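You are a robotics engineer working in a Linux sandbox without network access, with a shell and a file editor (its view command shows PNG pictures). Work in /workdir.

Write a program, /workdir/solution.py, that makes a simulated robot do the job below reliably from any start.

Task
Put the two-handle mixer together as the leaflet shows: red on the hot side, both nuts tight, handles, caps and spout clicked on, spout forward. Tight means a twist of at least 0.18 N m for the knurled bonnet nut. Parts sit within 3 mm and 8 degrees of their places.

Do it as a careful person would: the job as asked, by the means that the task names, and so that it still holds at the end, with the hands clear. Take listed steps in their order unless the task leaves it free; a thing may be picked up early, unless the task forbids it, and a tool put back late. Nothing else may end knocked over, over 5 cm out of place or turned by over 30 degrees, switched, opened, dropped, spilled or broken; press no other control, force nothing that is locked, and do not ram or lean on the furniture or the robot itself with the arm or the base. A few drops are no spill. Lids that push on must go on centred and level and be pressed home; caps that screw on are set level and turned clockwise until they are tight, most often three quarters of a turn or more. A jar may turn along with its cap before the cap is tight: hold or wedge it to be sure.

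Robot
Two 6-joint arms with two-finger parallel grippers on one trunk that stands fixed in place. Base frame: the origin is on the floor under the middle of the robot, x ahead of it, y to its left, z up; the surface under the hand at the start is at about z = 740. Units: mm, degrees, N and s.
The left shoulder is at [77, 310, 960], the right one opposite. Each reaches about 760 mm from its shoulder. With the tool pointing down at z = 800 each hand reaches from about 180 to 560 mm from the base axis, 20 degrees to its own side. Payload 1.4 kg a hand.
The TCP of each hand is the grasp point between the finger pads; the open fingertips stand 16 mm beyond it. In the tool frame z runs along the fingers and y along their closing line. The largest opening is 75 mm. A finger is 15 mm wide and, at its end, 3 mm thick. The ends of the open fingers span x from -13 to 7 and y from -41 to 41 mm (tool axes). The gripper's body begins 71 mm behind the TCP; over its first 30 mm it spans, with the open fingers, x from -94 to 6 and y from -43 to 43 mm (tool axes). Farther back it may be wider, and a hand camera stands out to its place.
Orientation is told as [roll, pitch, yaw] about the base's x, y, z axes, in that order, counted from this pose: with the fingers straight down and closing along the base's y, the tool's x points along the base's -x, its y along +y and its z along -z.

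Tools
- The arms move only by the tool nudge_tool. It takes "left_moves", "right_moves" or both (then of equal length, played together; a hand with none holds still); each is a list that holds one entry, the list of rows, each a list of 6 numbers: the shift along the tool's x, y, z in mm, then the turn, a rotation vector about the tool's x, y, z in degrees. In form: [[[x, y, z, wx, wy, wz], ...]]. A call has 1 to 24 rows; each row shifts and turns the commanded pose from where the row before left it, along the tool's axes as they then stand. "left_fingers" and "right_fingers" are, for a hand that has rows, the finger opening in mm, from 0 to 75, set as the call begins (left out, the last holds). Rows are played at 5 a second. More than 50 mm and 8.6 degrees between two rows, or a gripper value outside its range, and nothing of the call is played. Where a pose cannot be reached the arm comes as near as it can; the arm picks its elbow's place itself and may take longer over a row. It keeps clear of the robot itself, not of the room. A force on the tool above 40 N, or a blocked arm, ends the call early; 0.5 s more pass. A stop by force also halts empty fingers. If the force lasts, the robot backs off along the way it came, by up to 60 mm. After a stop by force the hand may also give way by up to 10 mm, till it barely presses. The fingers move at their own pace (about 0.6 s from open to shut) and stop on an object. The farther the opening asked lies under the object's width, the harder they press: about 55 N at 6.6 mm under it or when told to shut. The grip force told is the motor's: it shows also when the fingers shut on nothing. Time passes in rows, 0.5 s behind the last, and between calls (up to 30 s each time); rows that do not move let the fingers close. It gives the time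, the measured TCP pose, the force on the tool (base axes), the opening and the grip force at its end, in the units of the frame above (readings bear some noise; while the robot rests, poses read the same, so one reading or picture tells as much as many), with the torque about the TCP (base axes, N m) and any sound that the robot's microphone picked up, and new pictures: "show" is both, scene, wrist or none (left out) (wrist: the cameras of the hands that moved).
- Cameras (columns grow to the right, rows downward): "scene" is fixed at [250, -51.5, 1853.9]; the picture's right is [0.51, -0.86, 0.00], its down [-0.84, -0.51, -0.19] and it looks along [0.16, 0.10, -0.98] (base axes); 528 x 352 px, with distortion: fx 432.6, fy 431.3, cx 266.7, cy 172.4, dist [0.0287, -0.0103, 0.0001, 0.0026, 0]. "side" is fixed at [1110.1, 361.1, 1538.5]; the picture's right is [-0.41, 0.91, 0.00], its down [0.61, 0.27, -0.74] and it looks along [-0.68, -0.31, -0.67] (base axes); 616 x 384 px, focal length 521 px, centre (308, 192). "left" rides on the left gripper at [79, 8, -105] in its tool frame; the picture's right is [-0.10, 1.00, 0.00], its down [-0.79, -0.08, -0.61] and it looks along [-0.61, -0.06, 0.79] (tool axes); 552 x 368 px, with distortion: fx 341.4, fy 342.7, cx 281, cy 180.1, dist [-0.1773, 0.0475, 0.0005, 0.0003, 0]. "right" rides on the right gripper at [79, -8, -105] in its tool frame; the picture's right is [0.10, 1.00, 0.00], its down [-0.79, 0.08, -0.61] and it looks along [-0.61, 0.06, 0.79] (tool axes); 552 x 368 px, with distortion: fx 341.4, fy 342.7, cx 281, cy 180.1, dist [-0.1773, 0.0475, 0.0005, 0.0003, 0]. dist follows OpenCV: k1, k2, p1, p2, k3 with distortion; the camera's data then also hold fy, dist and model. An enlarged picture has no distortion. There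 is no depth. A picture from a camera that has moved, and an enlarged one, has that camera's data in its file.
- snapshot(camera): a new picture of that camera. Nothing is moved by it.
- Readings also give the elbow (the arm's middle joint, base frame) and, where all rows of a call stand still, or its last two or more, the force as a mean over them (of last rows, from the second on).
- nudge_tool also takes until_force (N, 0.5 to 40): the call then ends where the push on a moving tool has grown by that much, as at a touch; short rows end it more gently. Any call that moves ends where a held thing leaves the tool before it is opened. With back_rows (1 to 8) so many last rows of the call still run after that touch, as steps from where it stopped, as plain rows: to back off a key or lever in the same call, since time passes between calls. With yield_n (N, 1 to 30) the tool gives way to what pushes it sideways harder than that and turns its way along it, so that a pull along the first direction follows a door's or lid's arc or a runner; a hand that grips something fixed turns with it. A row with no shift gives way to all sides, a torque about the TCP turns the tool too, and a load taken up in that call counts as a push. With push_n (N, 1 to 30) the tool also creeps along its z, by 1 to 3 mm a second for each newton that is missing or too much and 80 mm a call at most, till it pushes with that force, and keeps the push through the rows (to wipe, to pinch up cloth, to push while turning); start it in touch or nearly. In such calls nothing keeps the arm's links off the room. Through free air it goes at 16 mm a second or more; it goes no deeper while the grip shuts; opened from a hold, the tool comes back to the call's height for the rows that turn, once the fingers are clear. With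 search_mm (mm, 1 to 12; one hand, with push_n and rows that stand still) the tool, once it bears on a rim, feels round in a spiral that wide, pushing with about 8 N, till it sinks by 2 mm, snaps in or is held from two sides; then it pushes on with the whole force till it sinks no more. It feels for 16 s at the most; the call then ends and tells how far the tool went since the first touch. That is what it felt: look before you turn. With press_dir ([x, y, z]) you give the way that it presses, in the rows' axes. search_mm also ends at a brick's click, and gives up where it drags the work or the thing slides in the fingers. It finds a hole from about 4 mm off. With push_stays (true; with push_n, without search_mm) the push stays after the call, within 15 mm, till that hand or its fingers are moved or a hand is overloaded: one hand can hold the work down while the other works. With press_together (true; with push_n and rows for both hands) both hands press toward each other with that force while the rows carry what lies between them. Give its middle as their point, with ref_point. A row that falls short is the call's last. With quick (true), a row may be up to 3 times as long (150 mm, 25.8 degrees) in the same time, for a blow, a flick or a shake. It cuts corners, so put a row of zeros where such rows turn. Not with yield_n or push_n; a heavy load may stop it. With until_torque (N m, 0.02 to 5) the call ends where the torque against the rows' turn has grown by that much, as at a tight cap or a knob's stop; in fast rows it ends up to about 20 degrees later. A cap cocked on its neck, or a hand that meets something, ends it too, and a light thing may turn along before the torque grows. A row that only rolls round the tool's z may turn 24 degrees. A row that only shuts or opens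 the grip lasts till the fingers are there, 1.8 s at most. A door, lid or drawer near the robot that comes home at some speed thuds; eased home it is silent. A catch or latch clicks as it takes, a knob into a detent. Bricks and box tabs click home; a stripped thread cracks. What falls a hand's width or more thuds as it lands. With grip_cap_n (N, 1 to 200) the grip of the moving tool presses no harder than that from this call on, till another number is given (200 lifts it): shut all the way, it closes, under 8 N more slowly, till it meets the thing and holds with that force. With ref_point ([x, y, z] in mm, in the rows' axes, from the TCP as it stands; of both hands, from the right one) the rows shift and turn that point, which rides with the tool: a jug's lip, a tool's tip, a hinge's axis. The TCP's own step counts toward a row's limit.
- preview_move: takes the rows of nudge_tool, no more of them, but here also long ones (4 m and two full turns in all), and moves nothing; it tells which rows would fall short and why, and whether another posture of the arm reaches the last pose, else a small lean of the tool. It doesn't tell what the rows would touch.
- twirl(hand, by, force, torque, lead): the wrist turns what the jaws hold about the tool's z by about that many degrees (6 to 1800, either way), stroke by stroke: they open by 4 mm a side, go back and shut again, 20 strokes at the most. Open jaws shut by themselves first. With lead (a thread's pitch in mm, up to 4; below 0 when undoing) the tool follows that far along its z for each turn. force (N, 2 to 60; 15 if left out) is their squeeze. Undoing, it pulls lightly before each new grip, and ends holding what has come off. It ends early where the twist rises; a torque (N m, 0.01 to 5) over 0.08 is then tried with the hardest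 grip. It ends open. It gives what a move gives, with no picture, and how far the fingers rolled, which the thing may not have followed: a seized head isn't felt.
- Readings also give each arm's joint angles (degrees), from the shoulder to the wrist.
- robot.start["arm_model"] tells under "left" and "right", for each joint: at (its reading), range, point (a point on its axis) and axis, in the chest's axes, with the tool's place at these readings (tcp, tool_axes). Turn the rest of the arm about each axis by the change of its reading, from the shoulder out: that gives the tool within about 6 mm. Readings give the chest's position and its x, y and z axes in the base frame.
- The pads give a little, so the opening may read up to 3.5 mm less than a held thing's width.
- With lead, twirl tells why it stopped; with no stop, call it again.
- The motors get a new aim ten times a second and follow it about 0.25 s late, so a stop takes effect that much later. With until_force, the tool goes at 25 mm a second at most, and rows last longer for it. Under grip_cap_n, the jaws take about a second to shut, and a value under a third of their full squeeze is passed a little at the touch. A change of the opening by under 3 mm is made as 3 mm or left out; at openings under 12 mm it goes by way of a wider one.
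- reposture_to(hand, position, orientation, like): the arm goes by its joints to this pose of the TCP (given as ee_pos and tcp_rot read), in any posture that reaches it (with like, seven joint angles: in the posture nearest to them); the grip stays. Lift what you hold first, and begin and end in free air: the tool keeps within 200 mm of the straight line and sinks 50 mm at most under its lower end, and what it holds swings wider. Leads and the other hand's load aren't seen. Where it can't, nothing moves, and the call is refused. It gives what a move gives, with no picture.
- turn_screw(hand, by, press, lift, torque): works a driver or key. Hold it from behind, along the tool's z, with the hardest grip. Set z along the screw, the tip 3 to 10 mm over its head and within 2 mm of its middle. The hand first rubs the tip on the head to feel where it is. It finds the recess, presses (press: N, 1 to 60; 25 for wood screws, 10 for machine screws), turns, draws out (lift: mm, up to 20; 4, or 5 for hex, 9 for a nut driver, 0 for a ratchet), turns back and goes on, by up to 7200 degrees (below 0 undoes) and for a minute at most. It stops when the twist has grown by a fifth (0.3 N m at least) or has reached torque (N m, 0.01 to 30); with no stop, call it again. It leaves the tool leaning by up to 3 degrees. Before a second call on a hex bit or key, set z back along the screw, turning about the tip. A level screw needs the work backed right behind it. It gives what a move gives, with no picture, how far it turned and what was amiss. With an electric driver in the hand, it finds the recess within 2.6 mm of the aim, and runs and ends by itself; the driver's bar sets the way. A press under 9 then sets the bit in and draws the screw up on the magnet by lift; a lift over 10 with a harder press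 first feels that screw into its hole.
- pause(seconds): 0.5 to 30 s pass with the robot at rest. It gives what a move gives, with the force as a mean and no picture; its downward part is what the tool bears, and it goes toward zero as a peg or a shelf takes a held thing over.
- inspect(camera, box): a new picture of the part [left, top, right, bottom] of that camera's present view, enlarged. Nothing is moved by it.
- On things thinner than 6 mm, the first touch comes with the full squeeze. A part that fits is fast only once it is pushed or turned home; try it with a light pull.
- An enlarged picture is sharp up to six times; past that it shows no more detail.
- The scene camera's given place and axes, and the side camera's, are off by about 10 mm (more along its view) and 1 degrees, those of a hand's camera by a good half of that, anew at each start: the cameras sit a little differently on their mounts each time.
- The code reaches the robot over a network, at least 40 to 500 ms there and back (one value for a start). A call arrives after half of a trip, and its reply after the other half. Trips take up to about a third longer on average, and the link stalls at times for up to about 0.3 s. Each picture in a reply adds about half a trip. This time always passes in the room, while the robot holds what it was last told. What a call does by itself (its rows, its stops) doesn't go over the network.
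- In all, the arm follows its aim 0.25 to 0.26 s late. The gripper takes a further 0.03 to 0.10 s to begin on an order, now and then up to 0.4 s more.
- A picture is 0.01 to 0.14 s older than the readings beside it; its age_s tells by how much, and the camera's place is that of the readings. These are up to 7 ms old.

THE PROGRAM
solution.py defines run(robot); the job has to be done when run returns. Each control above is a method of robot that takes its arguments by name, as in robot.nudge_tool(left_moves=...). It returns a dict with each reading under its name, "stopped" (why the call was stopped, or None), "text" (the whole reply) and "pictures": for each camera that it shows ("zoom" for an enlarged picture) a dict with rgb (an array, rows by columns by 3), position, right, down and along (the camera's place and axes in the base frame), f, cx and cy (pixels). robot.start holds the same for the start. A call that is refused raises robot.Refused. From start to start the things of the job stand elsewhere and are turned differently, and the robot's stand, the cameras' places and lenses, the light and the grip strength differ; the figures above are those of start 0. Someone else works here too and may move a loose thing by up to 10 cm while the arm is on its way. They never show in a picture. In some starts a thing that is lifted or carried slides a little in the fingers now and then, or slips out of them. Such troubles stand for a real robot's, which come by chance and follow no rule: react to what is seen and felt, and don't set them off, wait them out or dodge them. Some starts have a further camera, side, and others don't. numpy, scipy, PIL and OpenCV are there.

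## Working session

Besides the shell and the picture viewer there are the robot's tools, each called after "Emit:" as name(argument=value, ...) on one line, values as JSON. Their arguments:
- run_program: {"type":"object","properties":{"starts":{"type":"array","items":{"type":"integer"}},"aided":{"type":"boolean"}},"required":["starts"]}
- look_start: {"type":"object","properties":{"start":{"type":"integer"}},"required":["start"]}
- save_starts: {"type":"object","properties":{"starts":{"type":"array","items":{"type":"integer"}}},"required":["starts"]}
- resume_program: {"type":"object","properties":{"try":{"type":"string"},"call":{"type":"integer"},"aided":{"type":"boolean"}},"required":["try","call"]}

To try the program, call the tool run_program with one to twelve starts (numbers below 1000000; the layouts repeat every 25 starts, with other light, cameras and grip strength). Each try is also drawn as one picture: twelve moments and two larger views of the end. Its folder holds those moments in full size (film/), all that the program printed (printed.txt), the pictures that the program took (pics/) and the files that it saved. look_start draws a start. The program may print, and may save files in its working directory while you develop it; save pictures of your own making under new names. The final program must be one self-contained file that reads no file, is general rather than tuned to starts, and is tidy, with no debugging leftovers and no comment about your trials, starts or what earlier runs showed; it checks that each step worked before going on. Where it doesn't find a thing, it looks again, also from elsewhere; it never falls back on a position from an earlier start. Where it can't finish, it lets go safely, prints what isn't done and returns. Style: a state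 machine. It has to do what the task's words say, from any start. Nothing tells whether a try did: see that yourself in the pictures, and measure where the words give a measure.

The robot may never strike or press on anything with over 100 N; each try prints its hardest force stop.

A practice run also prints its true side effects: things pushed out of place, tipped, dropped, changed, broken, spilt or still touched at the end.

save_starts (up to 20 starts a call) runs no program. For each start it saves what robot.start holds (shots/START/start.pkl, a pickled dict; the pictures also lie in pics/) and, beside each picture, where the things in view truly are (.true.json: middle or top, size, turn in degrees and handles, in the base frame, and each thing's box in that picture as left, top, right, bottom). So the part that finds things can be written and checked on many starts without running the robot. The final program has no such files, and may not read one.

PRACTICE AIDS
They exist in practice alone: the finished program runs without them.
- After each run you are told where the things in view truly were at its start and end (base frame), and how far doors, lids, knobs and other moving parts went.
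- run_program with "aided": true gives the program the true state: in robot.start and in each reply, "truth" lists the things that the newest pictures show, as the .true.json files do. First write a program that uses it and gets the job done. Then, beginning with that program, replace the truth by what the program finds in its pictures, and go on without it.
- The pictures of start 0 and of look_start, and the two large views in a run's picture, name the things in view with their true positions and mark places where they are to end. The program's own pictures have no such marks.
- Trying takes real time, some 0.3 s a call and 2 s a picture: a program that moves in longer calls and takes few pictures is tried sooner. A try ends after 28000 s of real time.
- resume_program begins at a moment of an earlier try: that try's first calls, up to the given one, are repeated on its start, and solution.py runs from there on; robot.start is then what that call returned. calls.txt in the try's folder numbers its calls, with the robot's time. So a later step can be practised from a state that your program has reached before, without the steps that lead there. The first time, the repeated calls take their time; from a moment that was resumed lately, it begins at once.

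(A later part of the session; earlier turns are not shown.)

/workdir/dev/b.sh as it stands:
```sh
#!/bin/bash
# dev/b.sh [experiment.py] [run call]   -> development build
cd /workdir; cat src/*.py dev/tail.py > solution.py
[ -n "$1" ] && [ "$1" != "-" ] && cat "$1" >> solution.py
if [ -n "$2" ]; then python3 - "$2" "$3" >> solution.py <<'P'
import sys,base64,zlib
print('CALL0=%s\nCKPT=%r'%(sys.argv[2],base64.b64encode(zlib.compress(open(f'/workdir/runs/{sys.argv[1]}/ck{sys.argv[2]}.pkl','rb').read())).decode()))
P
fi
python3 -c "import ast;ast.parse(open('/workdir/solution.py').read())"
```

```bash
cd /workdir; cat src/i_parts.py src/j_job.py; cat dev/tail.py
```

```text
# ---------------------------------------------------------------- taking parts and putting them in


@dataclass
class Kind:
    tip: float          # how high up the part the fingertips hold it
    width: float        # its width there
    squeeze: float
    lean: float         # the lean of the hand that suits it
    lift: float         # the rise that frees it from its holder
    entry: float        # its foot's height over the table where it meets its partner,
    rest: float         # where the hand can lower it to,
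    home: float         # and where it is in place
    partner: str = ""   # the part that it goes onto, if not the body
    fastening: str = ""


KINDS = {
    "seat": Kind(5, 16.2, 8, 5, 15, 86, 81, 52),
    "cartridge": Kind(35, 11.4, 200, 25, 35, 86, 62, 62),
    "nut": Kind(6, 32.4, 55, 0, 15, 124, 83, 78, "cartridge", "screw"),
    "bell": Kind(30, 45, 30, 15, 15, 124, 52, 52, "cartridge"),
    "handle": Kind(12, 43.4, 200, 10, 15, 124, 109, 108, "cartridge", "press"),
    "cap": Kind(10, 22, 200, 5, 15, 139, 133, 132.5, "handle", "press"),
    "spout": Kind(52, 16.4, 200, 25, 50, 76.5, 53, 52, "", "press"),
    "rod": Kind(87, 13.6, 30, 25, 50, 73, 52, 52),
}
SLIDING = np.array([0.2, 4, 4, 8, 1.5, 3])    # how a part can slide between the pads
PROBES = [(0, 0), (0, 0), (0, 1.3), (0, -1.3), (1.2, 0), (-1.2, 0), (0, 2.6), (0, -2.6)]


class Fitter:
    """One part on its way from the table into the mixer."""

    def __init__(self, bench, name):
        self.bench, self.part, self.body = bench, bench.things[name], bench.things["body"]
        side = name.split()[0]
        self.kind = KINDS[kind_of(name)]
        self.site = WELLS.get(side, GUIDE if name == "rod" else (0, 0))
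        self.partner = bench.things[f"{side} {self.kind.partner}"] if self.kind.partner else None
        self.arm, self.watchers, self.turn, self.origin = None, [], 0.0, self.part.T

    def target(self, height, turn=0.0):
        """The part's pose on the axis that it goes onto."""
        if self.partner:
            return self.partner.T @ flat(0, 0, height - KINDS[self.kind.partner].home, turn)
        return self.body.T @ flat(*self.site, height, turn)

    def hand_at(self, height, aside=(0, 0)):
        return self.target(height, self.turn) @ shift(*aside) @ inverse(self.part.local)

    @property
    def height(self):
        return (inverse(self.target(0)) @ self.part.T)[2, 3]

    @property
    def held(self):
        return self.kind.width - 4.5 < self.arm.gap < self.kind.width + 2.5

    # taking it

    def hold(self, T, yaw, lean):
        """The hand's pose for the part at T. A leaning hand goes a little farther, for its pads narrow toward their ends."""
        farther = rot((0, 0, yaw)) @ (0.1 * max(lean - 20, 0), 0, 3 * math.sin(math.radians(lean)) - 1)
        return shift(*farther) @ grasp_pose(T, self.kind.tip, yaw, lean)

    def best_turn(self, arm, grip):
        """What it is worth, and how the part is best turned, to put it in when held by grip."""
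        kind, best = self.kind, (-np.inf, 0.0)
        around = [thing for thing in self.bench.things.values() if thing is self.part or thing is self.body
                  or thing.parent is self.body and length(thing.local[:2, 3] - self.site) < 10]
        options = []
        for turn in [0.0] if self.part.name == "spout" else np.arange(-180, 180, 10.0):
            holds = [self.target(height, turn) @ grip for height in (kind.entry + 15, kind.rest)]
            askew = abs(wrap(bearing(holds[0][:3, 1]) - 90 - arm.facing(holds[0][:3, 3])))
            room = min(arm.room(T) for T in holds) if askew < 100 else 0
            if room > 8:
                options.append((0.2 * min(room, 30) - 0.05 * askew, turn, holds))
        for worth, turn, holds in sorted(options, key=lambda option: -option[0]):
            if worth > best[0]:
                clear = self.bench.clearance(arm, holds, kind.width + 8, around).min()
                best = max(best, (worth + 2 * min(clear - 8, 0), turn))
        return best

    def choose_grasp(self):
        """The hand, its yaw and lean, and the opening that suit both the taking and the putting in."""
        bench, kind, T = self.bench, self.kind, self.part.T
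        options, best = [], (-np.inf,)
        for arm in bench.arms.values():
            facing = arm.facing(T[:3, 3])
            for lean in range(0, 51, 5):
                placing = None
                for yaw in [bearing(T[:3, 1])] if self.part.name == "spout" else facing + np.arange(-90, 91, 15):
                    hold = self.hold(T, yaw, lean)
                    room = min(arm.room(each) for each in (hold, shift(z=kind.lift) @ hold, hold @ shift(z=-45)))
                    if room > 8:
                        placing = placing or self.best_turn(arm, inverse(T) @ hold)
                        worth = placing[0] + 0.2 * min(room, 25) - 0.25 * abs(lean - kind.lean) - 0.05 * abs(wrap(yaw - facing))
                        options += [(worth + 0.25 * spare, arm, yaw, lean, min(kind.width + spare, 75)) for spare in (22, 14, 8)]
        for worth, arm, yaw, lean, gap in sorted(options, key=lambda option: -option[0]):
            if worth > best[0]:
                hold = self.hold(T, yaw, lean)
                stages = [(30, gap), (12, gap), (0, gap), (0, (gap + kind.width) / 2), (0, kind.width)]
                clear = min(bench.clearance(arm, [hold @ shift(z=-back)], opening, (self.part,), False)[0] for back, opening in stages)
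                worth += 2 * min(clear - 7, 0) + 8 * min(clear - 2.5, 0)
                if worth > best[0]:
                    best = worth, arm, yaw, lean, gap, clear
        if len(best) == 1:
            raise Trouble(f"the {self.part.name} is out of reach")
        dbg('grasp', self.part.name, best[1].name, round(best[2]), best[3:])
        return best[1:5]

    def grip(self, arm, yaw, lean, gap):
        bench, part = self.bench, self.part
        self.arm = arm
        bench.close_in(arm, part, lambda: self.hold(part.T, yaw, lean), gap)
        arm.stay(7, fingers=0, grip_cap_n=self.kind.squeeze)
        dbg('shut', arm.gap, arm.value('gripper_force'))
        if not self.held:
            raise Trouble(f"the fingers missed the {part.name}")
        self.origin, T = part.T, inverse(arm.T) @ part.T
        R = T[:3, :3] @ rot((0, 0, bearing(-T[1, :3])))
        R = rot(np.degrees(np.cross(R[:, 0], (0, -1, 0)))) @ R
        middle = apply(T, self.kind.tip * UP) * (1, 0, 1)
        part.put(arm, pose(R, middle - self.kind.tip * R[:, 2]), about(self.kind.tip * UP, [0.2, 1.2, 1.2, 3, 0.7, 2]))

    def fetch(self):
        arm, *grasp = self.choose_grasp()
        self.grip(arm, *grasp)
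        start, point = arm.T, self.part.local[:3, 3]
        for rise in np.linspace(0, self.kind.lift, 4)[1:]:
            stopped = arm.move(shift(z=rise) @ start, step=4)["stopped"]
            dbg('lift', rise, arm.miss(shift(z=rise) @ start, point), arm.value('contact_force'))
            if stopped or not self.held:
                raise Trouble(f"the {self.part.name} does not come along")
            arm.trim(shift(z=rise) @ start, point, 0.5)

    # putting it in

    def look(self):
        """Learns from close pictures how the part lies in the fingers and where it has to go."""
        bench, kind = self.bench, self.kind
        site = apply(self.target(0), np.r_[circle(18, kind.entry - 25), circle(18, kind.entry)])
        pictures = [arm.camera.close_up(np.r_[self.part.skin, site]) for arm in self.watchers]
        placed = sum(bench.see(pictures, thing) for thing in (self.body, self.partner) if thing)
        if not (bench.see(pictures, self.part, about(kind.tip * UP, SLIDING), 0.22) and placed and self.held):
            raise Trouble(f"the {self.part.name} is not to be seen over its place")

    def offer(self):
        """Carries the part to just above its place, where the free hand's camera watches from the side."""
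        bench, arm, above = self.bench, self.arm, self.kind.entry + 15
        self.turn = self.best_turn(arm, inverse(self.part.local))[1]
        bench.travel(arm, self.hand_at(above), rest=1)
        way_in = apply(self.target(self.kind.entry), np.outer((0, 5, 10, 20, 40), UP))
        side_view = bench.watch(bench.other(arm), way_in, (self.part, self.body, self.partner))
        if not bench.see([arm.camera.picture()] + ([side_view] if side_view else []), self.body, 8 * STANDING):
            raise Trouble("the body is not where it was")
        self.watchers = [arm] + ([bench.other(arm)] if side_view else [])
        self.look()

    def lower(self, aside):
        """Lets the part down till it rests on something."""
        arm, kind, height = self.arm, self.kind, self.height
        while height > self.height - 9 and height > kind.rest - 14:
            height -= 6 if kind.rest + 6 < self.height < kind.entry - 6 else 3
            stopped = arm.move(self.hand_at(height, aside), step=3)["stopped"]
            dbg('lower %.1f' % height, (inverse(self.target(0, self.turn)) @ self.part.T)[:3, 3].round(1), arm.value('contact_force'))
            if stopped or not self.held:
                raise Trouble(f"the {self.part.name} was stopped or lost on its way in")
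            there, foot = self.hand_at(self.height, aside), self.part.local[:3, 3]
            if self.height > height + 5 and length(arm.miss(there, foot)) > 3:
                return
            if self.height < height + 6:
                arm.trim(there, foot, 0.4)

    def insert(self):
        arm, kind, above = self.arm, self.kind, self.kind.entry + 4
        self.bench.link.heard = ""
        for aside in PROBES:
            arm.move(self.hand_at(above, aside), step=4, rest=1)
            self.bench.link.wait()
            self.look()
            arm.move(self.hand_at(above, aside), step=4, rest=1)
            arm.settle(self.hand_at(above, aside), self.part.local[:3, 3], 0.45)
            lag = arm.lag.copy()
            self.lower(aside)
            if self.height < kind.rest + min(3, 0.6 * (kind.entry - kind.rest)):
                return
            above, arm.lag = self.height + 6, lag
        raise Trouble(f"the {self.part.name} does not go in")

    def press(self):
        """Pushes straight down, harder and harder, till the part snaps on."""
        arm, link, point = self.arm, self.bench.link, self.part.T[:3, 3]
        T, arm.lag = arm.T, np.zeros(6)
        for force in range(8, 54, 3):
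            if "snap" in link.heard or arm.value("contact_force")[2] > 37:
                break
            stopped = arm.move(T, push=np.array([0, 0, -force, 0, 0, 0]), point=point, step=4, rest=1)["stopped"]
            dbg('press', force, arm.miss(T, TIP), arm.value('contact_force'))
            if stopped or not self.held:
                break
        arm.move(T, step=6)
        return "snap" in link.heard

    def screw(self):
        """Runs the nut down in half turns of the upright hand, and pulls it tight."""
        arm, kind = self.arm, self.kind
        facing, turned, free = arm.facing(self.target(0)[:3, 3]), 0.0, []

        def hand(yaw, low=0.0):
            return grasp_pose(self.target(max(kind.rest - turned * 1.5 / 360, kind.home) - low), kind.tip, yaw, 0)

        def arc(first, last, low=0.0):
            return [arm.command_for(hand(yaw, low)) for yaw in np.linspace(first, last, int(abs(last - first) / 8.2) + 2)[1:]]

        def yaw_now():
            return facing + wrap(bearing(arm.T[:3, 1]) - 90 - facing)

        self.let_go(52)
        while turned < 2000:
            arm.move(hand(yaw_now()), step=6)
            arm.drive(arc(yaw_now(), facing + 88))
            arm.settle(hand(facing + 88), TIP, 1.0, 1.5, 4)
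            arm.stay(5, fingers=0, grip_cap_n=kind.squeeze)
            if not self.held:
                raise Trouble(f"the fingers missed the {self.part.name}")
            first = yaw_now()
            arm.move(hand(first, 3))
            stopped = arm.drive(arc(facing + 88, facing - 80, 3), until_torque=0.2)["stopped"]
            twist_read, tight = arm.value("wrist_torque")[2], False
            dbg('stroke', round(first - yaw_now()), twist_read, arm.miss(hand(yaw_now()), TIP), arm.gap)
            if stopped and free:
                yaw = yaw_now()
                for extra in np.arange(4, 25, 2.0):
                    arm.move(hand(yaw - extra, 2), rest=1)
                    dbg('extra', extra, round(yaw - yaw_now(), 1), arm.value("wrist_torque")[2])
                    tight = arm.value("wrist_torque")[2] - np.median(free) > 0.28
                    if tight or yaw_now() < facing - 100:
                        break
            elif not stopped:
                free.append(twist_read)
            turned += first - yaw_now()
            arm.move(hand(yaw_now()))
            arm.stay(3, fingers=52)
            if tight:
                dbg('tight', turned)
                return True
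        return False

    def let_go(self, gap):
        arm = self.arm
        if self.part.parent is arm:
            arm.move(arm.T, step=4)
            arm.stay(4, fingers=gap)
            self.part.put(self.body, inverse(self.body.T) @ self.target(self.kind.home), [0.3, 0.3, 0.3, 0.5, 0.5, 0.5])

    def inspect(self):
        """Backs off and looks at the part in its place; gives how far it is from home, or None if it is not there."""
        bench, arm, part = self.bench, self.arm, self.part
        back = arm.T @ shift(z=-10)
        bench.see([arm.camera.picture(arm.move(back, shift(z=40) @ back, step=8, rest=3, show="wrist"))], self.body, 8 * STANDING)
        if kind_of(part.name) == "seat":
            return np.zeros(6)
        part.loosen([0.2, 0.2, 3, 1, 1, 4])
        pictures = [watcher.camera.close_up(part.skin, 45) for watcher in self.watchers]
        bench.see(pictures, self.body)
        seen = bench.see(pictures, part, np.array([2, 2, 8, 5, 5, 10]))
        return untwist(inverse(self.body.T @ flat(*self.site, self.kind.home)) @ part.T) if seen else None


# ---------------------------------------------------------------- the job

STEPS = [f"{side} {kind}" for kind in ("seat", "cartridge", "nut", "bell", "handle", "cap") for side in WELLS] + ["spout", "rod"]
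VIEWS = [(0, 10, 300), (-40, 10, 260), (35, 30, 260), (-25, 30, 230), (40, 5, 250), (0, 0, 240)]


class Job:
    """The state machine: each state does one thing, checks it, and gives the next state."""

    def __init__(self, robot):
        self.robot, self.bench = robot, Bench(robot)
        self.surveyor, self.todo, self.troubles = Surveyor(self.bench), list(STEPS), Counter()
        self.fitter, self.studied = None, None

    def run(self, state):
        while state:
            try:
                state = state()
            except (Trouble, self.robot.Refused) as trouble:
                print(f"Trouble: {trouble}.")
                state = self.recover if state != self.give_up else None
        print("Not done: " + ", ".join(self.todo) + "." if self.todo else "The mixer is put together.")

    def begin(self):
        for arm in self.bench.arms.values():
            self.bench.see_fingers(arm, arm.camera.first)
        return self.survey

    def survey(self):
        self.fitter = None
        self.surveyor.survey(self.todo)
        hauler = Hauler(self.bench)
        if not self.todo:
            return None
        if self.studied is None or hauler.ready and length(hauler.place - self.studied) > 80:
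            return self.study
        return self.fetch if hauler.ready else self.haul

    def study(self):
        """Both hands look at the body from several sides, which shows the arms' errors."""
        bench, body = self.bench, self.bench.things["body"]
        for arm in bench.arms.values():
            bench.park(bench.other(arm))
            for yaw, lean, distance in VIEWS if self.studied is None else VIEWS[1:4]:
                choices = [(yaw * arm.side, more, distance) for more in range(lean, 50, 8)]
                picture = bench.view(arm, apply(body.T, 50 * UP), choices, 75)
                if picture:
                    bench.see([picture], body, 5 * STANDING)
        self.studied = Hauler(bench).place
        return self.survey

    def haul(self):
        hauler = Hauler(self.bench)
        self.troubles["haul"] += 1
        if self.troubles["haul"] > 10:
            return self.give_up
        if hauler.place[0] > 365:
            hauler.draw_near()
        else:
            hauler.square_up()
        return self.survey

    def fetch(self):
        bench, name = self.bench, self.todo[0]
        if name not in bench.things:
            raise Trouble(f"the {name} is not to be seen")
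        bench.see([bench.scene.close_up(bench.things[name].skin)], bench.things[name], 3 * STANDING)
        self.fitter = Fitter(bench, name)
        self.fitter.fetch()
        return self.offer

    def offer(self):
        self.fitter.offer()
        return self.insert

    def insert(self):
        self.fitter.insert()
        return self.fasten

    def fasten(self):
        fitter = self.fitter
        if fitter.kind.fastening == "press" and not (fitter.press() or fitter.press()):
            raise Trouble(f"the {fitter.part.name} does not snap on")
        if fitter.kind.fastening == "screw" and not fitter.screw():
            raise Trouble(f"the {fitter.part.name} does not get tight")
        return self.check

    def check(self):
        fitter = self.fitter
        fitter.let_go(fitter.kind.width + 14)
        off = fitter.inspect()
        dbg('INSPECT', fitter.part.name, off)
        if off is None:
            raise Trouble(f"the {fitter.part.name} is not in its place")
        self.todo.pop(0)
        return self.survey

    def recover(self):
        step = self.todo[0] if self.todo else "end"
        self.troubles[step] += 1
        if self.troubles[step] > 4:
            return self.give_up
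        fitter = self.fitter
        if fitter and fitter.arm and fitter.part.parent is fitter.arm:
            if fitter.held:
                fitter.arm.move(shift(z=30) @ fitter.arm.T, step=6)
                return self.offer
            self.bench.things.pop(fitter.part.name)
        for arm in self.bench.arms.values():
            self.bench.withdraw(arm)
        return self.survey

    def give_up(self):
        return None


def run(robot):
    job = Job(robot)
    job.run(job.begin)

# ================================================================ development only
import pickle,time,sys,os,base64,zlib
np.set_printoptions(precision=2,suppress=True,linewidth=200)
class Log:
    def __init__(s,robot):
        s.r=robot;s.log=[];s.start=robot.start;s.Refused=robot.Refused;s.n=globals().get('CALL0',0);s.t0=time.time()
    def __getattr__(s,name):
        f=getattr(s.r,name)
        def g(**kw):
            r=f(**kw);s.n+=1
            if 'truth' in r: s.truth=r['truth']
            odd=[l for l in r['text'].split('\n') if l and not l.startswith(('clock','left_','right_','chest','left joints','right joints')) ] if name not in('inspect','snapshot') else []
            odd=[l for l in odd if 'picture' not in l.lower() and 'truth' not in l and 'stops so far' not in l]
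            if odd: print('   [%d] %s:'%(s.n,name),' | '.join(odd)[:330])
            s.log.append((s.n,name,kw,{k:v for k,v in r.items() if k not in('pictures','text','truth')}))
            return r
        return g
LOG=None;VERBOSE=True
def dbg(*a): say('  ',*a)
def say(*a): print('%d'%LOG.n,*a,flush=True)
_locate=locate
def locate(picture,shape,expected,spread,blockers=(),**k):
    t=time.time();fit=_locate(picture,shape,expected,spread,blockers,**k);FITS.append((fit,blockers,expected,time.time()-t));return fit
FITS=[]
def overlay(picture,shape,T,blockers,name):
    im=cv2.resize(picture.raw,None,fx=1.5,fy=1.5,interpolation=cv2.INTER_CUBIC)
    for u in Outline(picture,shape,T,blockers).pixels: cv2.circle(im,tuple(int(v) for v in ((u+.5)*1.5-.5)*16),14,(255,0,255),-1,cv2.LINE_AA,4)
    if picture.camera.parent: im=im[::-1,::-1]
    cv2.imwrite('v%04d_%s.jpg'%(LOG.n,name.replace(' ','_')),im[...,::-1])
_pinit=Picture.__init__
def pinit(s,data,camera): _pinit(s,data,camera);s.raw=np.ascontiguousarray(data['rgb']);s.data={k:v for k,v in data.items() if k!='rgb'};s.n=LOG.n
Picture.__init__=pinit
_fit=Bench.fit
def fit_(s,picture,thing,*a):
    globals()['SUR']=0;r=_fit(s,picture,thing,*a);TRIED.append('%s%s:%.2f%s'%(picture.camera.name[0],'z' if picture.focal[0]>500 else '',FITS[-1][0].score,'' if r and SUR<10 else '(%.0f%s)'%(SUR,'' if r else 'x')));return r
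Bench.fit=fit_;TRIED=[]
_see=Bench.see
def see(s,pictures,thing,*a,**k):
    FITS.clear();TRIED.clear();before=thing.local;ok=_see(s,pictures,thing,*a,**k);n=len(pictures)
    if VERBOSE: say('  see',thing.name,'%.2f'%ok if ok else 'NO',' | '.join(' '.join(TRIED[i:i+n]) for i in range(0,len(TRIED),n)),'moved',untwist(inverse(before)@thing.local).round(1))
    for picture in pictures:
        T=inverse(picture.camera.T)@thing.T
        overlay(picture,thing.shape,T,s.blockers(picture,thing,T),picture.camera.name[0]+'_'+thing.name)
        with open('seen.pkl','ab') as f: pickle.dump(dict(n=picture.n,name=thing.name,ok=ok,score=ok,T=T,cam=picture.camera.T,data=picture.data,png=cv2.imencode('.jpg',picture.raw,[cv2.IMWRITE_JPEG_QUALITY,95])[1],
            gap=picture.camera.parent.gap if picture.camera.parent else None,mount=picture.camera.local,parent=getattr(thing.parent,'name',None),others={n:t.T for n,t in s.things.items()}),f)
    return ok
Bench.see=see;SUR=0
_sur=Belief.surprise
def sur(s,*a): globals()['SUR']=_sur(s,*a);return SUR
Belief.surprise=sur
def state(arm,T=None,tag=''):
    W=arm.T;r=arm.link.readings
    say(tag,arm.name[0],'t',r['clock'],W[:3,3].round(1),'' if T is None else 'e %s %s'%((W[:3,3]-T[:3,3]).round(1),rotvec(W[:3,:3]@T[:3,:3].T).round(1)),'F',arm.value('contact_force'),'M',arm.value('wrist_torque'),'dq',(arm.linkage.solve(arm.command)[0]-arm.joints).round(1),'gap',arm.gap,arm.value('gripper_force'))
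def truth(*names):
    for t in getattr(LOG,'truth',[]):
        if any(n in t['name'] for n in names): say('   truth',t['name'],t['centre'],t['yaw'],t['tilt'],t['foot_top_z'])
class _P(pickle.Pickler):
    def persistent_id(s,o):
        if o is LOG: return 'robot'
        if isinstance(o,Shape):
            for k,v in SHAPES.items():
                if v is o: return 'shape:'+k
        if isinstance(o,type) and o.__name__ in globals() and globals()[o.__name__] is o and o.__module__==Link.__module__: return 'class:'+o.__name__
        if isinstance(o,np.ndarray) and o.dtype==np.float32 and o.ndim==3: return 'img:1:1'
        if isinstance(o,np.ndarray) and o.dtype==np.uint8 and o.ndim==3: return 'img:%d:%d'%o.shape[:2]
class _U(pickle.Unpickler):
    def persistent_load(s,p):
        k=p.split(':');return LOG if p=='robot' else SHAPES[k[1]] if k[0]=='shape' else globals()[k[1]] if k[0]=='class' else np.zeros((int(k[1]),int(k[2]),3),np.uint8)
def checkpoint(job,tag=''):
    with open('ck%d.pkl'%LOG.n,'wb') as f: _P(f).dump(job)
    say('==',tag)
def restore():
    import io
    job=_U(io.BytesIO(zlib.decompress(base64.b64decode(CKPT)))).load()
    b=getattr(job,'bench',job)
    b.things['body'].shape=BODY
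    for c in ('green','teal'):
        if c in b.things: b.things[c].shape=tray_shape(c)
    if not isinstance(b.scene,Camera):
        b.link.heard=''
        for c,n in [(a.camera,a.name) for a in b.arms.values()]+[(b.scene,'scene')]:
            c.__class__=Camera;c.link=b.link;c.name=n;c.first=Picture(LOG.snapshot(camera=n)['pictures'][n],c)
    if getattr(job,'fitter',None): job.fitter.kind=KINDS[kind_of(job.fitter.part.name)]
    return job
def _wrap(name):
    f=getattr(Job,name)
    def g(s):
        s.next=name;s.bench.link.readings.pop('pictures',None)
        checkpoint(s,'%s %s t=%.0f real=%.0f cpu=%.0f'%(name.upper(),s.todo[:1],s.bench.link.readings['clock'],time.time()-LOG.t0,time.process_time()))
        return f(s)
    setattr(Job,name,g)
for _n,_f in list(vars(Job).items()):
    if callable(_f) and _f.__code__.co_argcount==1 and not _n.startswith('_'): _wrap(_n)
_survey=Surveyor.survey
def survey(s,names):
    r=_survey(s,names);say('  body',Hauler(s.bench).place.round(1),{k:[p.tolist() for p in v] for k,v in r.items() if v},'missing',[n for n in names if n not in s.things]);return r
Surveyor.survey=survey
_tiles=Surveyor.tiles
def tiles(s):
    r=_tiles(s);cv2.imwrite('p%04d.jpg'%LOG.n,Plan(r,15).image[::-1,::-1,::-1].astype(np.uint8));return r
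Surveyor.tiles=tiles
def resume(R):
    job=restore();job.run(getattr(job,job.next))
def aided_survey(b):
    rng=np.random.default_rng(0)
    for t in b.link.robot.start['truth']:
        n=t['name'];x,y,_=t['centre'];z=t['foot_top_z'][0];side='hot' if y>0 else 'cold';e=rng.normal(size=2)*3
        if n=='faucet body': b.add('body',body_shape(),flat(x+e[0],y+e[1],TABLE,t['yaw']),[6,6,0,0,0,2]);continue
        kind=next((k for k in SHAPES if k in n),None)
        if not kind: continue
        if kind=='spout': x,y=apply(flat(x,y,0,t['yaw']),(0,36,0))[:2]
        z=TABLE+(TRAY_FLOOR if z>742 else 0)
        b.add(kind if kind in('spout','rod') else side+' '+kind,SHAPES[kind],flat(x+e[0],y+e[1],z,t['yaw']),[6,6,.3,1,1,3])
        if kind=='cartridge':
            c='green' if y>0 else 'teal';at=SOCKETS[c][side+' cartridge'];b.add(c,tray_shape(c),flat(x+e[0],y+e[1],TABLE,t['yaw'])@shift(-at[0],-at[1]),[6,6,0,0,0,2])
_run=globals().get('run')
def run(robot):
    globals()['LOG']=Log(robot);out=sys.stdout
    class Tee:
        def write(s,t):
            open('log.txt','a').write(t)
        def flush(s): pass
    sys.stdout=Tee()
    try: (globals().get('main') or (resume if 'CKPT' in globals() else _run))(LOG)
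    finally:
        sys.stdout=out;lines=open('log.txt').read().split('\n')
        print('\n'.join(l[:160] for l in lines if l.startswith(('Trouble','Not done','The mixer')))[-1500:])
        pickle.dump(LOG.log,open('log.pkl','wb'));print('calls',LOG.n,'real %.0f s cpu %.0f'%(time.time()-LOG.t0,time.process_time()))
```

```bash
cd /workdir; dev/b.sh -; wc -l solution.py; nproc
```

```text
1890 solution.py
2
```

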